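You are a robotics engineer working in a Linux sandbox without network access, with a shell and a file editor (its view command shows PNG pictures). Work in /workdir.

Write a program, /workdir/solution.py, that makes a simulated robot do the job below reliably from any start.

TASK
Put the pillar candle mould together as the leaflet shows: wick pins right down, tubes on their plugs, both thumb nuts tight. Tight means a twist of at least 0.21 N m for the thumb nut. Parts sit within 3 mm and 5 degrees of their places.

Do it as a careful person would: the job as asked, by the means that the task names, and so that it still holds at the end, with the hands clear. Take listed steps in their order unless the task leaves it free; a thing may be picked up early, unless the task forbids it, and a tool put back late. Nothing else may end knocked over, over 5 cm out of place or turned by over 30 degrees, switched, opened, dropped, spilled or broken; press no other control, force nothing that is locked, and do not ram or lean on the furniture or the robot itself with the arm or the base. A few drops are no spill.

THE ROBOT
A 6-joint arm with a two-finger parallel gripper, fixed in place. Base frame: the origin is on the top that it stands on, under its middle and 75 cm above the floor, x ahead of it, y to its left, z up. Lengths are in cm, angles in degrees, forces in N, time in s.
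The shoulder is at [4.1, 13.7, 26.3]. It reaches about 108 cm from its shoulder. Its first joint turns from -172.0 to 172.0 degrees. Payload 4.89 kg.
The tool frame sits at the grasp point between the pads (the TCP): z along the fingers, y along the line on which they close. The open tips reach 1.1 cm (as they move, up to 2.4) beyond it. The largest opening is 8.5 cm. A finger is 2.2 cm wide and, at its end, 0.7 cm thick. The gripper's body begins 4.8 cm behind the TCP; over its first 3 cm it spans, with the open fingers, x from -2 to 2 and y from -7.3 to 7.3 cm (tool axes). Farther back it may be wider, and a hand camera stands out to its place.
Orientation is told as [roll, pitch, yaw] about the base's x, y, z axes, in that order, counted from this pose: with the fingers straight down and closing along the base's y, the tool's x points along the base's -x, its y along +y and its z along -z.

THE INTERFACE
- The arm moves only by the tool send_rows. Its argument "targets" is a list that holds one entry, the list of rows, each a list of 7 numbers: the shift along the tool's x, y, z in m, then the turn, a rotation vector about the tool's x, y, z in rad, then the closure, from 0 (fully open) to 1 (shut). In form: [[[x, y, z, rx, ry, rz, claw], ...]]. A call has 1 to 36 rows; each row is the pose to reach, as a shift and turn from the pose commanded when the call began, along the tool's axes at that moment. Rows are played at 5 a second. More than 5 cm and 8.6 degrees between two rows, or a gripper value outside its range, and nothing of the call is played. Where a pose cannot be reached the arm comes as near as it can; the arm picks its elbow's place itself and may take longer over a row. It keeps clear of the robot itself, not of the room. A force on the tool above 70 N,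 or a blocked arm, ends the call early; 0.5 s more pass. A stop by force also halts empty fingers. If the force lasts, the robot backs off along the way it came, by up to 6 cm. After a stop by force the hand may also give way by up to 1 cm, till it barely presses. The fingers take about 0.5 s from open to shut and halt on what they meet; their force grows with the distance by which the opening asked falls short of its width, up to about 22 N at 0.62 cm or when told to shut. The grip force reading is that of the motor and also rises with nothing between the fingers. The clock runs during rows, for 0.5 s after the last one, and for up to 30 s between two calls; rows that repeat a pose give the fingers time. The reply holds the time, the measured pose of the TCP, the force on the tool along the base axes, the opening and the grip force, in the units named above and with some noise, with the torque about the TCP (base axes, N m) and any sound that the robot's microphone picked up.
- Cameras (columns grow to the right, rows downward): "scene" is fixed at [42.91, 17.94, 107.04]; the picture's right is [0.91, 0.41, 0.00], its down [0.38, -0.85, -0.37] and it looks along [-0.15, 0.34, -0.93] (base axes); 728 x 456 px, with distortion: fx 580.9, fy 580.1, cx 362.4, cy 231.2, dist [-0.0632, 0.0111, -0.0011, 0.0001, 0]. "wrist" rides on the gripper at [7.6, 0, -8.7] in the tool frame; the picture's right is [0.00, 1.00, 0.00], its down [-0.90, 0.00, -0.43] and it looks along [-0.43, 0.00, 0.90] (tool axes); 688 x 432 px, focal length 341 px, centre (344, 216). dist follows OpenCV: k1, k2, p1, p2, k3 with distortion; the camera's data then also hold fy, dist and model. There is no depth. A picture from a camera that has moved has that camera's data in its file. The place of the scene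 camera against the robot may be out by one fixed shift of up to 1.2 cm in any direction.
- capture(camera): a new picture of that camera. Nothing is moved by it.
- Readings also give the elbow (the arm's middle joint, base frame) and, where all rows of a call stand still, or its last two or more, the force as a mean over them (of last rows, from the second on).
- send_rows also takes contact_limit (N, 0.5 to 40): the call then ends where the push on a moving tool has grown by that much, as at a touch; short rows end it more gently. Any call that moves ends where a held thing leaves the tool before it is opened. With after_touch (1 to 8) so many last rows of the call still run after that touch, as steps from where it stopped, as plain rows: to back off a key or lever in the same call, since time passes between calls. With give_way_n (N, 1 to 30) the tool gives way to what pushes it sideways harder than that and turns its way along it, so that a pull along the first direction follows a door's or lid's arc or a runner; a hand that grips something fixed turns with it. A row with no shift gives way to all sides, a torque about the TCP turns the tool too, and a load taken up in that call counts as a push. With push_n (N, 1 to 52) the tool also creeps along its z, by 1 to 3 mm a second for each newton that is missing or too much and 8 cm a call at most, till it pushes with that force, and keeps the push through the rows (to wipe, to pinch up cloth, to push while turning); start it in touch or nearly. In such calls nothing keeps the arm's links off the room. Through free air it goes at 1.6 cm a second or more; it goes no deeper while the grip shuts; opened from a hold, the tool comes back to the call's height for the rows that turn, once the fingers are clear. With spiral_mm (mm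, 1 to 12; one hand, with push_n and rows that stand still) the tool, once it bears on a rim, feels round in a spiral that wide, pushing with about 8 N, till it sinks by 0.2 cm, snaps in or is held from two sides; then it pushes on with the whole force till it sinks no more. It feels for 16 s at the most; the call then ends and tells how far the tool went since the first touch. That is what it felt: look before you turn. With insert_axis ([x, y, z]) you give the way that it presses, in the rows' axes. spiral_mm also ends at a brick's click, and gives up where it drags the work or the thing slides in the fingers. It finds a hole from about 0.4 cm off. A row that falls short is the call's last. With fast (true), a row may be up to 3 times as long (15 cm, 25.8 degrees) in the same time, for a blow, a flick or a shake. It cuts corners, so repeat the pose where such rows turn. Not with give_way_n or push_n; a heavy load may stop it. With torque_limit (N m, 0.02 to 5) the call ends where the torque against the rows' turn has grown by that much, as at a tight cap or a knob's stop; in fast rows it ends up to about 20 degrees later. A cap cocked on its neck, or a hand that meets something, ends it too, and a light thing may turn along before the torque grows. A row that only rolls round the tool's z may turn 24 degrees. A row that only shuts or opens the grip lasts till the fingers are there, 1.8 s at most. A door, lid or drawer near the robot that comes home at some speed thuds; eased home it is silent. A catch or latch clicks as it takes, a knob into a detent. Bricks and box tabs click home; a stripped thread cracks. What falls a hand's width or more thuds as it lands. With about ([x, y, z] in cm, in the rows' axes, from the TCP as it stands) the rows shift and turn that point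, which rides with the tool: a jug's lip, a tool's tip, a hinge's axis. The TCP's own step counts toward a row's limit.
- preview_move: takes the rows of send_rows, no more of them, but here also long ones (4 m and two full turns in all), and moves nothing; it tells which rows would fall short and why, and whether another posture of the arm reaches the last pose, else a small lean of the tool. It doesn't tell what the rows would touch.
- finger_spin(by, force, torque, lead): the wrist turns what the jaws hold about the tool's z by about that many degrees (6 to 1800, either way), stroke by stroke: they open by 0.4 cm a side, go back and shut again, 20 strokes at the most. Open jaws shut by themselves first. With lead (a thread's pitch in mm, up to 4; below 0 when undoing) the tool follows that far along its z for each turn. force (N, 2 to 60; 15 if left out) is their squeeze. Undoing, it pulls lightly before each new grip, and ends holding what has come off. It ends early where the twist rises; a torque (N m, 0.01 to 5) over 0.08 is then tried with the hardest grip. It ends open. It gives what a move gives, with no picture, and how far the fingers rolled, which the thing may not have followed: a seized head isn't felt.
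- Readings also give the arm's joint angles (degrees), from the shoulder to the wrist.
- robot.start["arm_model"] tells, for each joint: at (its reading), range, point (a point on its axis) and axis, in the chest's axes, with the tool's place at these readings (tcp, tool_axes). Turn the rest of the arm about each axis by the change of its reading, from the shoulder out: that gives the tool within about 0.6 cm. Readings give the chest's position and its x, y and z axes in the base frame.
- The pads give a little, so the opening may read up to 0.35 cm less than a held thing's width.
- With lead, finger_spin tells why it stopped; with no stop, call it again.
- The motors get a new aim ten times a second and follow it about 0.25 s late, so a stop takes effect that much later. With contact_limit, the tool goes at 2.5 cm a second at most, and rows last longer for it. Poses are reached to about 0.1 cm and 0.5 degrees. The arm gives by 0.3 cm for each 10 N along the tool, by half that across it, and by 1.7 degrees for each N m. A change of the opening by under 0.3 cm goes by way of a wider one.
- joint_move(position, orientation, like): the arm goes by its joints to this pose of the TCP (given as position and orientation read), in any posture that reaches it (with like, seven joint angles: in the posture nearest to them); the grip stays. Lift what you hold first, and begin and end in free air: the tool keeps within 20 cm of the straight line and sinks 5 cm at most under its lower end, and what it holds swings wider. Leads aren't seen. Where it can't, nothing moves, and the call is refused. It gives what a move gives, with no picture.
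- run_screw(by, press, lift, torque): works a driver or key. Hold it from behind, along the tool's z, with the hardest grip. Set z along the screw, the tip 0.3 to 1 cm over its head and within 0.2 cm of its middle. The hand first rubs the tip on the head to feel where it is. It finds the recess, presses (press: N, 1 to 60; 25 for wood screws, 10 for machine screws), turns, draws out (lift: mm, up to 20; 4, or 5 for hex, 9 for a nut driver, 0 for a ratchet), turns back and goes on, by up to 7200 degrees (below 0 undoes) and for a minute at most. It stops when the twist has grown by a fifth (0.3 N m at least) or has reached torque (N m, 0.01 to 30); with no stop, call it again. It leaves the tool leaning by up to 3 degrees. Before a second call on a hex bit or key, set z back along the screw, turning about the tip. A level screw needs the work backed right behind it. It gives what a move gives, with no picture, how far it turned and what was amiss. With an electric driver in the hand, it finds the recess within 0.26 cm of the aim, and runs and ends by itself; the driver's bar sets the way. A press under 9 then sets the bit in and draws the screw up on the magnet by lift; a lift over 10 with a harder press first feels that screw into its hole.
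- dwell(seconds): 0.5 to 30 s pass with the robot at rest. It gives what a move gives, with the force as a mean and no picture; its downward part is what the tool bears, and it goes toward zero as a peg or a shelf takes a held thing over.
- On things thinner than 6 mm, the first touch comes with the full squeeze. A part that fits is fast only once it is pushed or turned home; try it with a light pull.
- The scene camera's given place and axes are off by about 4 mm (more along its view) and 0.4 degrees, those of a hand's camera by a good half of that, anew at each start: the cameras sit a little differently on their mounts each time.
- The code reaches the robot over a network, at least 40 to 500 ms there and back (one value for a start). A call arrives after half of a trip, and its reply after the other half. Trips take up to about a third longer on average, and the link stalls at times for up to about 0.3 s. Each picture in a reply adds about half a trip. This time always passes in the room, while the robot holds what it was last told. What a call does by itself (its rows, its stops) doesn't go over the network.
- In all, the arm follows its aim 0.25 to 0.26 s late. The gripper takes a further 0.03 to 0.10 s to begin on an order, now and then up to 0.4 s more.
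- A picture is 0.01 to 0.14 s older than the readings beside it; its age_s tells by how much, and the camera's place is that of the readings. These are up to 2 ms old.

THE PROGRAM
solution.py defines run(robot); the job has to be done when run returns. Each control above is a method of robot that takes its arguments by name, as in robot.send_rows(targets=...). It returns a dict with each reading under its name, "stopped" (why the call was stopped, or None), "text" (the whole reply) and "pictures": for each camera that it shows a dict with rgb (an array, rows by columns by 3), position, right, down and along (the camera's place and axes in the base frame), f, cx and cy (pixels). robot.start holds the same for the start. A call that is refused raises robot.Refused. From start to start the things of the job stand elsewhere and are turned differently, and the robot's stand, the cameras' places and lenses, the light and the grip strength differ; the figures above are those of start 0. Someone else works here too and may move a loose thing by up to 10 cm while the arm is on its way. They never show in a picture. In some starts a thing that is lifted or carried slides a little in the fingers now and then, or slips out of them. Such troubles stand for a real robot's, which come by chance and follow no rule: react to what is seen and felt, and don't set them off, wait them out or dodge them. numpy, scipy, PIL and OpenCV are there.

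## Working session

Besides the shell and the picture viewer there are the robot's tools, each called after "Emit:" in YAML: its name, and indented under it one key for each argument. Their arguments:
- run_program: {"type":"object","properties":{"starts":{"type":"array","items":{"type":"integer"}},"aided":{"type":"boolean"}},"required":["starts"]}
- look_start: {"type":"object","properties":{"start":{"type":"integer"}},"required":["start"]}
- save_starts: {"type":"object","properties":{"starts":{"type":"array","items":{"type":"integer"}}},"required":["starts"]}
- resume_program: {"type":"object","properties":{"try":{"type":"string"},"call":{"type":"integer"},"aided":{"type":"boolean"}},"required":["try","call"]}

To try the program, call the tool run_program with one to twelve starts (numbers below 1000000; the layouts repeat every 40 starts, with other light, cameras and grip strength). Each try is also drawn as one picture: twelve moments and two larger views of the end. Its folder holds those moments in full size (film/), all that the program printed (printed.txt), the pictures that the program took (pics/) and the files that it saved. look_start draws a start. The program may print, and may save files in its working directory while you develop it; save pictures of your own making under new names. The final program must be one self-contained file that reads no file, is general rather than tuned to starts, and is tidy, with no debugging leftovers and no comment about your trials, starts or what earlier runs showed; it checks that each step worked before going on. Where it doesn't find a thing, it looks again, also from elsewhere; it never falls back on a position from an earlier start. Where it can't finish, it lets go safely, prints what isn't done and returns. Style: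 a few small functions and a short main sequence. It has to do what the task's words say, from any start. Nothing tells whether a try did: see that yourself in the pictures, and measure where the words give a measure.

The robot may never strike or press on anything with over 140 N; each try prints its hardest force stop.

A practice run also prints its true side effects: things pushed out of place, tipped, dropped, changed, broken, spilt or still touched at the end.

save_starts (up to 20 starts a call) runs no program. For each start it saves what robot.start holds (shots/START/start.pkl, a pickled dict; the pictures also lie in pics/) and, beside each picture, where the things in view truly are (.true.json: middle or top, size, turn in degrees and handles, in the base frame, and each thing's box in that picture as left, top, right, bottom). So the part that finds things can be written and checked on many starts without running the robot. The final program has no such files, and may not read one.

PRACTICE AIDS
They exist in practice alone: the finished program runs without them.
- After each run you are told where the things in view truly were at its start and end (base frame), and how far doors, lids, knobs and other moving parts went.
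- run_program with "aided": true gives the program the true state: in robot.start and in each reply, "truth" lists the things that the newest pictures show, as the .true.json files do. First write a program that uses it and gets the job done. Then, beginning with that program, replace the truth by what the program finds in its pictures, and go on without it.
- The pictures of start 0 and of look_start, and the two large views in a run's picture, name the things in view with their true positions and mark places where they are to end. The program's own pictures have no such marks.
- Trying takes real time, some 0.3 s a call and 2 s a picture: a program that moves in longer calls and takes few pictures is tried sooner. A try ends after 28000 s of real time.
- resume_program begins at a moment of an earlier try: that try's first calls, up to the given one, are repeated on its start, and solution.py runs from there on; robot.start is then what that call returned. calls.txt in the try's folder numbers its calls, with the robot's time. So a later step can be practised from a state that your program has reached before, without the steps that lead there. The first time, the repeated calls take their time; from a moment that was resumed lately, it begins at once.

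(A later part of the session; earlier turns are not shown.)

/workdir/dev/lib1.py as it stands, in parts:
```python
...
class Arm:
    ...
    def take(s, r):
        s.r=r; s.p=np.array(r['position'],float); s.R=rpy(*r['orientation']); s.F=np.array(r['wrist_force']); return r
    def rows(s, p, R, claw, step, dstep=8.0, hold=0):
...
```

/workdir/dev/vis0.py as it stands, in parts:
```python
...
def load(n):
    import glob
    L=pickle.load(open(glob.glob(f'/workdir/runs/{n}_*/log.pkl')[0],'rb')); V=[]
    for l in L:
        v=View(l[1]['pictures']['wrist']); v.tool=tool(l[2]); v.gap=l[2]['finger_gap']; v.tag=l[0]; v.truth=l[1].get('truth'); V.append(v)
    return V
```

View /workdir/v.png

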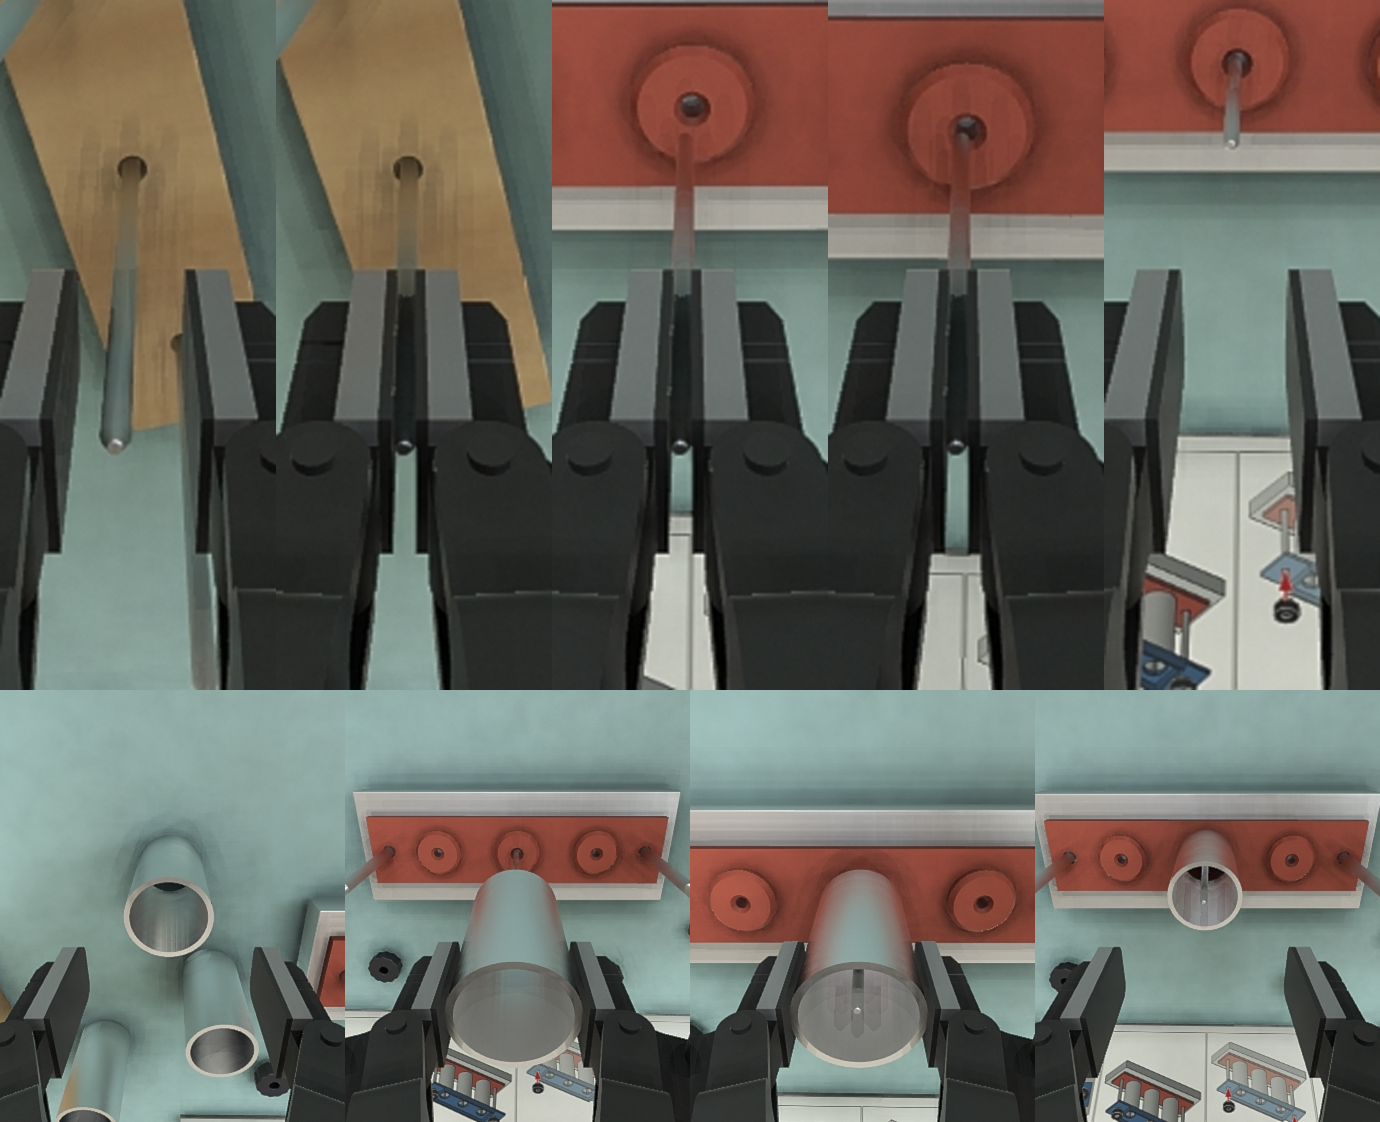

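```bash
mkdir -p /workdir/src && cd /workdir/src && cat > a_head.py <<'EOF'
"""Put the pillar candle mould together: pad, wick pins, tubes, pouring plate, thumb nuts.

Lengths are in cm and angles in degrees. Poses are 4 x 4 matrices. A part's own frame lies in
the middle of its underside, with z up and x along its length.
"""
from itertools import product

import cv2
import numpy as np
from numpy.linalg import inv, norm
from scipy import ndimage
from scipy.spatial.transform import Rotation

# The kit: length, width and height of each thing, and the height at which each part sits.
SIZE = {"base": (25.0, 9.0, 2.2), "block": (15.0, 4.0, 2.6), "pad": (23.2, 5.4, 0.6),
        "plate": (24.0, 5.4, 0.4), "pin": (0.4, 0.4, 11.0), "tube": (4.1, 4.1, 7.5),
        "nut": (3.0, 3.0, 1.7)}
SEAT = {"pad": 2.2, "pin": 0.6, "tube": 2.8, "plate": 10.3, "nut": 10.7}
PLUGS, STUDS, SLOTS = (-6.2, 0.0, 6.2), (-10.25, 10.25), (-5.0, 0.0, 5.0)
PLUG_TOP, STUD_TOP, SLOT_FLOOR = 3.5, 12.4, 0.6
PITCH_MM, TIGHT_NM = 1.25, 0.3

# The robot: its first axis, its links, its mast and its mounting plate.
SHOULDER = np.array([6.0, 0.0, 26.3])
UPPER_ARM, FOREARM, SIDE_STEP, WRIST, HAND = 42.5, 39.2, 13.4, 10.0, 24.2
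MAST = np.array([-8.5, -17.2])
MOUNT_MIDDLE, MOUNT_HALF, MOUNT_TOP = np.array([1.5, -5.0]), np.array([14.0, 18.0]), 10.0
FULL_GAP = 8.5


class Trouble(Exception):
    """A step did not work out."""


# ---------------------------------------------------------------- geometry

def pose(shift=(0, 0, 0), turn=(0, 0, 0)):
    T = np.eye(4)
    T[:3, :3] = cv2.Rodrigues(np.radians(np.array(turn, float)))[0]
    T[:3, 3] = shift
    return T


def flat(x, y, z=0.0, yaw=0.0):
    return pose((x, y, z), (0, 0, yaw))


def up(T, height):
    return pose((0, 0, height)) @ T


def carry_points(T, points):
    return np.asarray(points, float) @ T[:3, :3].T + T[:3, 3]


def turn_of(T):
    return Rotation.from_matrix(T[:3, :3]).as_rotvec(degrees=True)


def heading(vector):
    return np.degrees(np.arctan2(vector[1], vector[0]))


def direction(angle):
    return np.array([np.cos(np.radians(angle)), np.sin(np.radians(angle)), 0.0])


def apart(A, B):
    return norm(A[:3, 3] - B[:3, 3])


def tilt(T):
    return np.degrees(np.arccos(np.clip(T[2, 2], -1, 1)))


DOWN = pose(turn=(0, 180, 0))
CAMERA = pose((7.56, 0, -8.63), (0, -25.5, 0)) @ pose(turn=(0, 0, 90))


EOF
cat > b_arm.py <<'EOF'
# ---------------------------------------------------------------- the arm

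def posture(T):
    """First joint, last joint, and the room (cm) left to the arm's limits at this tool pose."""
    centre = T[:3, 3] - HAND * T[:3, 2] - SHOULDER
    first = heading(centre) - np.degrees(np.arcsin(SIDE_STEP / max(norm(centre[:2]), SIDE_STEP)))
    ahead, left = direction(first), direction(first + 90)
    link = np.cross(T[:3, 2], left)
    link /= norm(link)
    last = heading((T[:3, 1] @ np.cross(link, T[:3, 2]), T[:3, 1] @ link))
    out, high = (centre - WRIST * link) @ ahead, (centre - WRIST * link)[2]
    span = max(np.hypot(out, high), 1.0)
    spread = (UPPER_ARM ** 2 + span ** 2 - FOREARM ** 2) / (2 * UPPER_ARM * span)
    elbow = UPPER_ARM * np.sin(np.arctan2(out, high) - np.arccos(np.clip(spread, -1, 1)))
    mast_out, mast_left = np.array([ahead[:2], left[:2]]) @ (MAST - SHOULDER[:2])
    to_mast = np.hypot(mast_out - elbow, mast_left - np.clip(mast_left, 0, SIDE_STEP))
    return first, last, min(out - 13.5, 80.5 - span, to_mast - 11.2, (170 - abs(last)) / 5)


def split_yaw(T):
    """The tool's yaw, counted the way the wrist has to wind, and its remaining lean."""
    first, last, _ = posture(T)
    return first - last, turn_of(flat(0, 0, 0, last - first) @ T @ DOWN)


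def glide(A, B, step=4.0, swing=7.0):
    """Poses on the straight line from A to B; the wrist does not pass its stop."""
    (yaw_a, lean_a), (yaw_b, lean_b) = split_yaw(A), split_yaw(B)
    angle = abs(yaw_b - yaw_a) + norm(lean_b - lean_a)
    count = int(max(apart(A, B) / step, angle / swing)) + 1
    shares = np.arange(1, count + 1) / count
    if count > 2:
        shares = np.r_[(np.arange(count) + 0.5) / count, 1.0]
    return [flat(*(A + s * (B - A))[:3, 3], yaw_a + s * (yaw_b - yaw_a))
            @ pose(turn=lean_a + s * (lean_b - lean_a)) @ DOWN for s in shares]


def path_through(stations, **pace):
    return [T for A, B in zip(stations, stations[1:]) for T in glide(A, B, **pace)]


def raised(T, height):
    """T lifted to this height, and moved away from the robot as far as the arm then needs."""
    T = up(T, max(0.0, height - T[2, 3]))
    outward = pose(direction(heading(T[:3, 3] - SHOULDER)))
    while posture(T)[2] < 0 and norm((T[:3, 3] - SHOULDER)[:2]) < 55:
        T = outward @ T
    return T


class Arm:
    """Moves the tool to poses in the base frame and keeps the latest readings."""

    def __init__(self, robot):
        self.robot = robot
        self.camera = CAMERA
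        self.claw = 0.0
        self.read(robot.start)

    def read(self, reply):
        self.reply, self.gap = reply, reply["finger_gap"]
        turn = Rotation.from_euler("xyz", reply["orientation"], degrees=True)
        self.T = pose(reply["position"], turn.as_rotvec(degrees=True)) @ DOWN
        return reply

    def rows(self, poses):
        rows, before = [], np.zeros(3)
        for T in poses:
            step = inv(self.T) @ T
            turn = turn_of(step)
            if norm(turn - before) > 180:
                turn *= 1 - 360 / norm(turn)
            before = turn
            rows.append([*(step[:3, 3] / 100).tolist(), *np.radians(turn).tolist(), self.claw])
        return rows

    def send(self, poses, **options):
        return self.read(self.robot.send_rows(targets=[self.rows(poses)], **options))

    def can_follow(self, stations):
        poses = path_through([self.T, *stations], step=60, swing=100)
        return "would fall short" not in self.robot.preview_move(targets=[self.rows(poses[:36])])

    def follow(self, *stations):
        """Go through free air by way of these poses."""
        poses = path_through([self.T, *stations])
        while poses:
            part, poses = poses[:34], poses[34:]
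            reply = self.send(part + part[-1:] * 2)
            if reply["stopped"] or apart(self.T, part[-1]) > 1.5:
                raise Trouble(f"the arm did not get there ({reply['stopped'] or 'out of reach'})")

    def route(self, goal, height, start=None):
        """Stations to the goal, crossing at this height at least."""
        A, B = raised(self.T if start is None else start, height), raised(goal, height)
        middle = glide(A, B, step=apart(A, B) / 1.5 + 0.01, swing=720)[0]
        outward = direction(heading(middle[:3, 3] - SHOULDER))
        options = [[A, pose(outward * bulge) @ middle, B, goal] for bulge in (0, 5, 10, 15, 20)]
        return max(options, key=lambda o: min(0, *(posture(T)[2] for T in path_through(o[:3]))))

    def travel(self, goal, height):
        self.follow(*self.route(goal, height))

    def feel(self, goal, limit=4.0):
        """Go slowly to the goal; False if the tool touched something on the way."""
        poses = glide(self.T, goal, step=max(0.5, apart(self.T, goal) / 30))
        reply = self.send(poses + poses[-1:], contact_limit=limit)
        return not reply["stopped"] and apart(self.T, goal) < 0.8

    def settle(self, goal, points=((0, 0, 0),), within=0.05):
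        """Nudge the tool till these points of its frame are over their places at the goal."""
        for _ in range(12):
            miss = carry_points(goal, points) - carry_points(self.T, points)
            askew = norm(turn_of(inv(self.T) @ goal))
            if norm(miss * (1, 1, 0.4), axis=1).max() < within and askew < 0.6:
                return
            spread = norm(miss - miss.mean(0), axis=1).max()
            aim = goal if askew > 0.4 or spread > within / 2 else pose(miss.mean(0)) @ self.T
            self.send([aim] * 2)
            within += 0.004

    def creep(self, force, distance, **options):
        """Sink straight down by about this distance at most, pressing with this force."""
        count = int(np.clip(distance / (0.03 * force) + 2, 3, 36))
        axis = (-self.T[2, :3]).tolist()
        return self.send([self.T] * count, push_n=force, insert_axis=axis, **options)

    def set_gap(self, gap):
        self.claw = float(1 - gap / FULL_GAP)
        self.send([self.T] * 4)


EOF
cat > c_vision.py <<'EOF'
# ---------------------------------------------------------------- pictures

def tip_reach(gap):
    """How far the fingertips reach beyond the TCP at this opening."""
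    return np.interp(gap, (0, 3.0, 4.1, 5.4, 6.5, 8.5), (2.41, 2.39, 2.24, 2.03, 1.76, 1.08))


def box_corners(xs, ys, zs):
    return np.array(list(product(xs, ys, zs)), float)


def greenish(rgb):
    red, green, blue = np.moveaxis(np.asarray(rgb, float), -1, 0)
    return (green > red + 3) & (green > 60) & (1.88 * green > red + blue) & (blue > 0.75 * green) \
        & (blue < 1.1 * green)


class View:
    """A picture of the hand camera, balanced so that the bench top always has one colour."""

    BENCH = np.float32([115, 145, 138])

    def __init__(self, picture, tool, gap, camera, balance=None):
        rgb = np.asarray(picture["rgb"], np.float32)
        bench = rgb[::4, ::4][greenish(rgb[::4, ::4])]
        if len(bench) > 500:
            balance = self.BENCH / np.median(bench, axis=0)
        self.balance = balance
        self.rgb = rgb if balance is None else rgb * balance
        self.tool, self.camera = tool, camera
        self.focal, self.centre = picture["f"], np.array([picture["cx"], picture["cy"]]) - 0.5
        self.clear = self.beside_fingers(gap)

    def beside_fingers(self, gap):
        mask = np.zeros(self.rgb.shape[:2], np.uint8)
        mask[2:-2, 2:-2] = 1
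        half, tip = gap / 2, tip_reach(gap)
        for side in (-1, 1):
            end = box_corners((-1.2, 1.25), (half - 0.08, half + 0.85), (tip + 0.1,))
            root = box_corners((-1.2, 1.4), (half - 0.08, half + 1.7), (tip - 3.8,))
            links = box_corners((-1.0, 1.9), (half + 0.1, half + 5.0), (tip - 4.2, tip - 6.5))
            for corners in (np.vstack([end, root]), links):
                outline = self.pixels(carry_points(inv(self.camera), corners * (1, side, 1)))
                cv2.fillConvexPoly(mask, cv2.convexHull(outline.astype(np.int32)), 0)
        return mask

    def pixels(self, seen):
        return seen[..., :2] / np.maximum(seen[..., 2:], 0.1) * self.focal + self.centre

    def from_base(self):
        return inv(self.tool @ self.camera)

    def shows(self, pixels):
        limit = np.array(self.clear.shape[::-1]) - 1
        index = np.clip(np.round(pixels), 0, limit).astype(int)
        return self.clear[index[..., 1], index[..., 0]] > 0

    def sample(self, points):
        """Colours at a grid of base-frame points, and which of them are in sight."""
        pixels = self.pixels(carry_points(self.from_base(), points)).astype(np.float32)
        return cv2.remap(self.rgb, pixels, None, cv2.INTER_LINEAR), self.shows(pixels)

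    def plan(self, height, cell):
        """The picture redrawn from above on a level plane: points, colours, in sight."""
        eye = self.tool @ self.camera
        reach = min(1.25 * (eye[2, 3] - height), 50.0)
        middle = eye[:3, 3] + eye[:3, 2] * (eye[2, 3] - height)
        points = level_grid(middle, reach, cell, height)
        return (points, *self.sample(points))


def level_grid(middle, reach, cell, height):
    x, y = np.meshgrid(*(m + np.arange(-reach, reach, cell) for m in middle[:2]))
    return np.stack([x, y, np.full_like(x, height)], axis=-1)


def coloured(rgb, kind):
    """Where a balanced picture has the colour of this kind of thing."""
    level = np.log((rgb + 4) / (View.BENCH + 4))
    light = level[..., 1]
    red, blue = level[..., 0] - light, level[..., 2] - light
    if kind == "bench":
        return (abs(red) < 0.09) & (abs(blue) < 0.09) & (light > -0.8)
    if kind == "base":
        return (red > 0.13) & (red < 0.42) & (abs(blue) < 0.14) & (light > -0.5)
    if kind == "pad":
        return (red > 0.72) & (blue < 0.1)
    if kind == "plate":
        return (blue > 0.2) & (red < 0.05)
    if kind == "block":
        return (red > 0.3) & (red < 0.72) & (blue < -0.2)
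    return (light < -0.65) & (red > 0.08) & (red < 0.45) & (abs(blue) < 0.22)


# ---------------------------------------------------------------- outlines and their fit

def edge(start, end, weights):
    """Samples of a straight edge: point, tangent, and the colour mix that is higher on its left."""
    start, run = np.array(start, float), np.subtract(end, start)
    count = int(2.5 * norm(run)) + 1
    shares = (np.arange(count)[:, None] + 0.5) / count
    return np.c_[start + shares * run, np.tile([*run / norm(run), *weights], (count, 1))]


def ring(x, radius, z, weights, count=24):
    """Samples of a circle; the colour mix is higher inside it."""
    angle = np.arange(count) * 2 * np.pi / count
    cos, sin, zero = np.cos(angle), np.sin(angle), np.zeros(count)
    return np.c_[x + radius * cos, radius * sin, zero + z, -sin, cos, zero,
                 np.tile(weights, (count, 1))]


def slab(kind, eye, weights, near, far):
    """A block's outline, at one height on the sides that face the eye and another elsewhere."""
    corners = np.array([(-1, -1), (1, -1), (1, 1), (-1, 1), (-1, -1)]) * SIZE[kind][:2] / 2
    sides = []
    for start, end in zip(corners, corners[1:]):
        z = near if (eye[:2] - start) @ (start + end) > 0 else far
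        sides.append(edge((*start, z), (*end, z), weights))
    return np.vstack(sides)


def outline(kind, eye):
    """The edges that a thing shows to an eye at this place in its own frame."""
    if kind == "base":
        return slab(kind, eye, (1.5, -0.75, 0), 2.16, 2.16)
    if kind == "block":
        return slab(kind, eye, (1, 0, -1), 0.0, 2.6)
    if kind == "pad":
        return np.vstack([slab(kind, eye, (0.7, -1, 0), 0.0, 0.6)]
                         + [ring(x, 0.48, 0.6, (-1, 0.5, 0)) for x in STUDS]
                         + [ring(x, 0.5, 1.3, (-1.5, 0, 0), 12) for x in PLUGS])
    if kind == "plate":
        border = slab(kind, eye, (0, -1, 0.8), 0.0, 0.4)
        border[(abs(border[:, 0]) < 8.55) & (border[:, 2] > 0), 2] = 1.3
        return np.vstack([border] + [ring(x, 0.48, 0.4, (0.5, 0, -1)) for x in STUDS]
                         + [ring(x, 1.34, 0.4, (0.3, 0.4, -1)) for x in PLUGS])
    if kind == "tube":
        return np.vstack([ring(0, 2.05, 7.5, (1.6, -0.8, 0), 36), ring(0, 1.8, 7.5, (-1.4, 0.4, 0))])
    border = ring(0, 1.46, 1.7, (0, -0.5, 0), 36)
    border[border[:, :2] @ eye[:2] > 1.46 ** 2, 2] = 0.55
    return np.vstack([border, ring(0, 0.43, 1.7, (-0.5, -0.5, -0.5))])


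def find_edges(view, to_camera, samples, reach):
    """For each sample its pixel, its normal, the offset of the edge along that, and if found."""
    pixels = view.pixels(carry_points(to_camera, samples[:, :3]))
    along = view.pixels(carry_points(to_camera, samples[:, :3] + 0.01 * samples[:, 3:6])) - pixels
    along /= norm(along, axis=1, keepdims=True) + 1e-9
    normal = along[:, ::-1] * (-1, 1)
    steps = np.arange(-reach - 1, reach + 1.01, 0.25)
    lines = pixels[:, None] + normal[:, None] * steps[:, None]
    colours = sum(cv2.remap(view.rgb, (lines + k * along[:, None]).astype(np.float32), None,
                            cv2.INTER_CUBIC, borderMode=cv2.BORDER_REPLICATE) for k in (-1, 0, 1))
    level = np.einsum("nsc,nc->ns", colours / 3, samples[:, 6:])
    fall = (level[:, :-6] - level[:, 6:]) * view.shows(lines[:, 3:-3])
    best, row = np.argmax(fall[:, 1:-1], axis=1) + 1, np.arange(len(fall))
    before, peak, after = fall[row, best - 1], fall[row, best], fall[row, best + 1]
    found = (peak >= np.maximum(before, after)) & (peak > 7) & view.shows(pixels)
    nudge = 0.125 * (before - after) / np.minimum(before - 2 * peak + after, -1e-6)
    return pixels, normal, steps[best + 3] + nudge * found, found


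def fit_edges(kind, views, to_camera, spread, reaches):
    """Unknowns, of about this spread, that lay the outline on the pictures; and how well (0..1)."""
    spread = np.array(spread, float)
    values, nudges = np.zeros(len(spread)), np.eye(len(spread)) * 1e-3
    for reach in reaches:
        slopes, offsets, in_sight, total = [], [], 0, 0
        for view in views:
            M = to_camera(values, view)
            samples = outline(kind, inv(M)[:3, 3])
            pixels, normal, offset, found = find_edges(view, M, samples, reach)
            moved = [view.pixels(carry_points(to_camera(values + n, view), samples[:, :3]))
                     for n in nudges]
            slopes.append((((moved - pixels) * normal).sum(2).T * 1e3)[found])
            offsets.append(offset[found])
            in_sight, total = in_sight + view.shows(pixels).sum(), total + len(pixels)
        slopes, offsets, change = np.vstack(slopes), np.concatenate(offsets), 0 * values
        for scale in np.geomspace(1.5 * reach, max(0.6, reach / 3), 5):
            weighted = slopes.T * 4 / (1 + ((offsets - slopes @ change) / scale) ** 2) ** 2
            change = np.linalg.solve(weighted @ slopes + np.diag(spread ** -2),
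                                     weighted @ offsets - values / spread ** 2)
        values = values + change
    return values, (abs(offsets - slopes @ change) < 1).sum() / max(in_sight, 0.4 * total)


def fit_pose(kind, views, guess, spread, reaches=(7, 4, 2.5, 2)):
    """The pose near the guess that suits the pictures best, and how well (0..1)."""
    def placed(values):
        return guess @ pose(values[:3], values[3:])
    values, match = fit_edges(kind, views, lambda v, view: view.from_base() @ placed(v),
                              np.maximum(spread, 1e-4), reaches)
    return placed(values), match


def calibrate(views, base):
    """The camera's true place on the hand and the base's pose, from several views of the base."""
    def unpack(values):
        return CAMERA @ pose(values[:3], values[3:6]), base @ flat(*values[6:])

    def to_camera(values, view):
        camera, placed = unpack(values)
        return inv(view.tool @ camera) @ placed
    spread = (0.3, 0.3, 0.3, 0.4, 0.4, 0.2, 1, 1, 0.005, 2)
    values, match = fit_edges("base", views, to_camera, spread, (10, 6, 3, 2, 1.5))
    return (*unpack(values), match)


# ---------------------------------------------------------------- finding things

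def oblong_guesses(view, kind):
    length, width, height = SIZE[kind]
    points, rgb, in_sight = view.plan(max(height, 1.4), 0.25)
    mask = ndimage.binary_closing(coloured(rgb, kind) & in_sight, iterations=2)
    labels, _ = ndimage.label(ndimage.binary_opening(ndimage.binary_fill_holes(mask), iterations=5))
    for label in np.flatnonzero(np.bincount(labels.ravel())[1:] / 16 > 0.5 * length * width) + 1:
        middle, sides, yaw = cv2.minAreaRect(points[labels == label][:, :2].astype(np.float32))
        if abs(max(sides) - length) < 3.5 and -1.8 < min(sides) - width < 3.0:
            yield flat(*middle, 0.0, yaw + 90 * (sides[1] > sides[0]))


def round_guesses(view, kind):
    cell = 0.15
    points, rgb, in_sight = view.plan(SIZE[kind][2], cell)
    radius = cell * np.hypot(*np.mgrid[-20:21, -20:21])
    if kind == "tube":
        level = np.clip((2 * rgb[..., 0] - rgb[..., 1] - 85) / 50, 0, 1)
        inside, around = abs(radius - 1.92) < 0.13, abs(abs(radius - 1.92) - 0.4) < 0.12
    else:
        level = coloured(rgb, kind)
        inside, around = radius < 1.4, abs(radius - 2.5) < 0.4
    score = cv2.filter2D((level * in_sight).astype(np.float32), -1,
                         inside / inside.sum() - around / around.sum())
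    peaks = (score == ndimage.maximum_filter(score, 19)) & (score > (0.25 if kind == "tube" else 0.5))
    for x, y, _ in points[peaks][np.argsort(-score[peaks])][:8]:
        yield flat(x, y)


def on_bench(view, kind, T):
    """Whether bare bench shows round the thing, as it does not round a drawing of it."""
    around = ring(0, 1.0, 0.0, (0, 0, 0), 36)[None, :, :3] * (np.array(SIZE[kind]) / 2 + 2.5)
    rgb, in_sight = view.sample(carry_points(T, around))
    return (coloured(rgb, "bench") & in_sight).sum() > 0.3 * max(in_sight.sum(), 12)


def detect(view, kind):
    """Poses of the things of this kind that rest on the bench in this view, best first."""
    found = []
    for guess in (round_guesses if kind in ("tube", "nut") else oblong_guesses)(view, kind):
        if kind in ("pad", "plate"):
            fits = [fit_pose(kind, [view], guess @ pose((0, 0, 0.8), (roll, 0, 0)),
                             (1, 1, 1, 10, 4, 4), (14, 9, 6, 4, 2.5, 2)) for roll in (0, -15, 15)]
            T, match = max(fits, key=lambda fit: fit[1])
        else:
            yaw_spread = 0 if kind in ("tube", "nut") else 4
            T, match = fit_pose(kind, [view], guess, (1, 1, 0, 0, 0, yaw_spread),
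                                (3, 2, 2) if kind == "tube" else (12, 7, 4, 2.5, 2))
        if match > 0.55 and -1 < T[2, 3] < 3 and on_bench(view, kind, T):
            found.append((match, T))
    return [T for _, T in sorted(found, key=lambda item: -item[0])]


def bench_bearing(picture):
    """The direction from the robot in which the fixed camera sees the green bench top."""
    points = level_grid(SHOULDER, 90, 2.0, 0.0).reshape(-1, 3)
    seen = (points - picture["position"]) @ np.c_[picture["right"], picture["down"], picture["along"]]
    pixels = seen[:, :2] / np.maximum(seen[:, 2:], 1) * picture["f"] + (picture["cx"], picture["cy"])
    rgb = cv2.blur(np.asarray(picture["rgb"]), (5, 5))
    inside = ((pixels >= 0) & (pixels < rgb.shape[1::-1])).all(1) & (seen[:, 2] > 1)
    inside &= norm((points - SHOULDER)[:, :2], axis=1) < 90
    columns, rows = pixels[inside].astype(int).T
    green = points[inside][greenish(rgb[rows, columns])]
    return heading(green.mean(0) - SHOULDER) if len(green) > 20 else None


EOF
cd /workdir; cat > dev/t1.py <<'EOF'
import pickle,sys,json,time
exec(''.join(open(f'/workdir/src/{f}.py').read() for f in('a_head','b_arm','c_vision')))
np.set_printoptions(precision=2,suppress=True,linewidth=170)
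def tool(r): return pose(r["position"], Rotation.from_euler("xyz", r["orientation"], degrees=True).as_rotvec(degrees=True)) @ DOWN
if __name__=='__main__':
    out=[]
    for i in range(40):
        s=pickle.load(open(f'shots/{i}/start.pkl','rb')); T=json.load(open(f'shots/{i}/pics/000_scene.true.json'))['things']
        b=[t for t in T if t['name']=='mould base']
        out.append((i,round(bench_bearing(s['pictures']['scene'])),round(heading(b[0]['centre']-SHOULDER)) if b else None,round(float(posture(tool(s))[2]),1)))
    print(out)
    L=pickle.load(open('runs/005_start6/log.pkl','rb'))
    V=[View(l[1]['pictures']['wrist'],tool(l[2]),l[2]['finger_gap'],CAMERA) for l in L]
    b=detect(V[0],'base')[0]; t=time.time()
    cam,b,m=calibrate([V[i] for i in(0,1,7,10,12,6)],b); print(cam[:3,3],b[:3,3],heading(b[:,0]),m,time.time()-t)
    for v in V: v.camera=cam
    for i in (0,1,2,7,11,14,15,18,19,21,22,24,26,27,30,34):
        t=time.time()
        print(i,*[f"{k}({T[0,3]:.2f} {T[1,3]:.2f}"+(f" {T[2,3]:.2f} y{heading(T[:,0]):.1f} t{tilt(T):.1f})" if k in('pad','plate') else ')') for k in('base','pad','plate','block','tube','nut') for T in detect(V[i],k)],round(time.time()-t,1))
    ims=[np.where(v.clear[...,None]>0,v.rgb,v.rgb+(60,0,0)).clip(0,255).astype('uint8')[216:,:,::-1] for v in (V[34],V[36],V[38],V[40])]
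    cv2.imwrite('v.png',np.vstack([np.hstack(ims[:2]),np.hstack(ims[2:])]))
EOF
python dev/t1.py
```

```text
[(0, 76, None, 14.9), (1, 76, None, 10.7), (2, -67, -61, 12.7), (3, -60, None, 12.9), (4, -76, -69, 10.8), (5, -70, -71, 5.9), (6, -59, -66, 1.1), (7, -70, -71, 12.7), (8, 79, None, 14.6), (9, -71, -69, 10.9), (10, -84, -71, 10.6), (11, -68, -69, 14.4), (12, 71, 76, 16.8), (13, -78, -71, 12.1), (14, 65, 76, 9.6), (15, -69, -71, 6.8), (16, -86, None, -1.9), (17, -62, -66, 12.4), (18, 30, 36, 16.8), (19, -65, -61, 11.1), (20, -4, -15, 12.5), (21, 72, 76, 9.0), (22, -75, -71, 13.7), (23, -70, None, -2.4), (24, -60, -69, 9.3), (25, -74, -67, 14.8), (26, -52, -64, 10.7), (27, -71, None, -0.8), (28, -75, -71, 14.5), (29, -71, -71, 9.9), (30, -63, -48, 11.5), (31, -52, -64, 13.9), (32, -79, -71, 13.1), (33, -81, -66, 1.3), (34, -76, -71, 12.9), (35, 73, 76, 13.6), (36, -64, None, -2.4), (37, 63, 76, 14.7), (38, 93, 83, 18.9), (39, 61, 76, 4.8)]
[ 7.4   0.18 -8.45] [ 27.8 -49.6  -0. ] 89.87403085730278 0.9848024316109423 0.0421602725982666
0 base(27.80 -49.58) pad(28.19 -28.77 1.29 y1.5 t0.6) tube(21.05 -71.50) tube(29.50 -68.57) tube(36.28 -76.97) nut(41.27 -40.53) nut(40.08 -62.72) 0.2
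1 base(27.78 -49.61) pad(28.13 -28.77 1.21 y1.5 t0.3) tube(21.05 -71.55) tube(29.50 -68.59) nut(40.06 -62.72) nut(41.22 -40.54) 0.2
2 base(27.80 -49.59) plate(39.98 -13.44 0.61 y175.7 t22.9) block(33.59 -86.17) tube(21.08 -71.50) tube(29.54 -68.57) tube(36.34 -76.99) nut(40.12 -62.71) nut(41.29 -40.49) 0.3
7 base(27.81 -49.57) tube(29.47 -68.58) nut(41.29 -40.48) nut(40.06 -62.72) 0.1
11 base(27.76 -49.60) pad(29.95 -28.48 0.90 y1.3 t1.3) tube(29.48 -68.57) tube(21.02 -71.49) tube(36.26 -76.97) nut(40.08 -62.73) nut(41.27 -40.54) 0.2
14 pad(28.14 -28.74 1.21 y1.4 t0.5) 0.1
15 pad(28.18 -28.80 1.24 y1.3 t0.5) 0.1
18 plate(39.69 -13.85 0.95 y176.4 t19.7) 0.1
19 plate(39.67 -13.88 0.93 y176.5 t18.3) 0.1
21 plate(39.63 -13.86 0.94 y176.5 t18.3) 0.1
22 nut(41.27 -40.47) 0.0
24 nut(41.27 -40.43) 0.0
26 tube(29.59 -68.55) tube(21.12 -71.49) tube(36.40 -76.98) 0.0
27 tube(29.60 -68.50) tube(36.40 -76.91) tube(21.14 -71.44) nut(40.15 -62.67) 0.1
30 block(33.58 -86.07) tube(36.35 -76.88) 0.1
34 block(33.54 -86.12) tube(21.09 -71.48) tube(29.54 -68.54) tube(36.33 -76.92) nut(40.08 -62.69) 0.1
```

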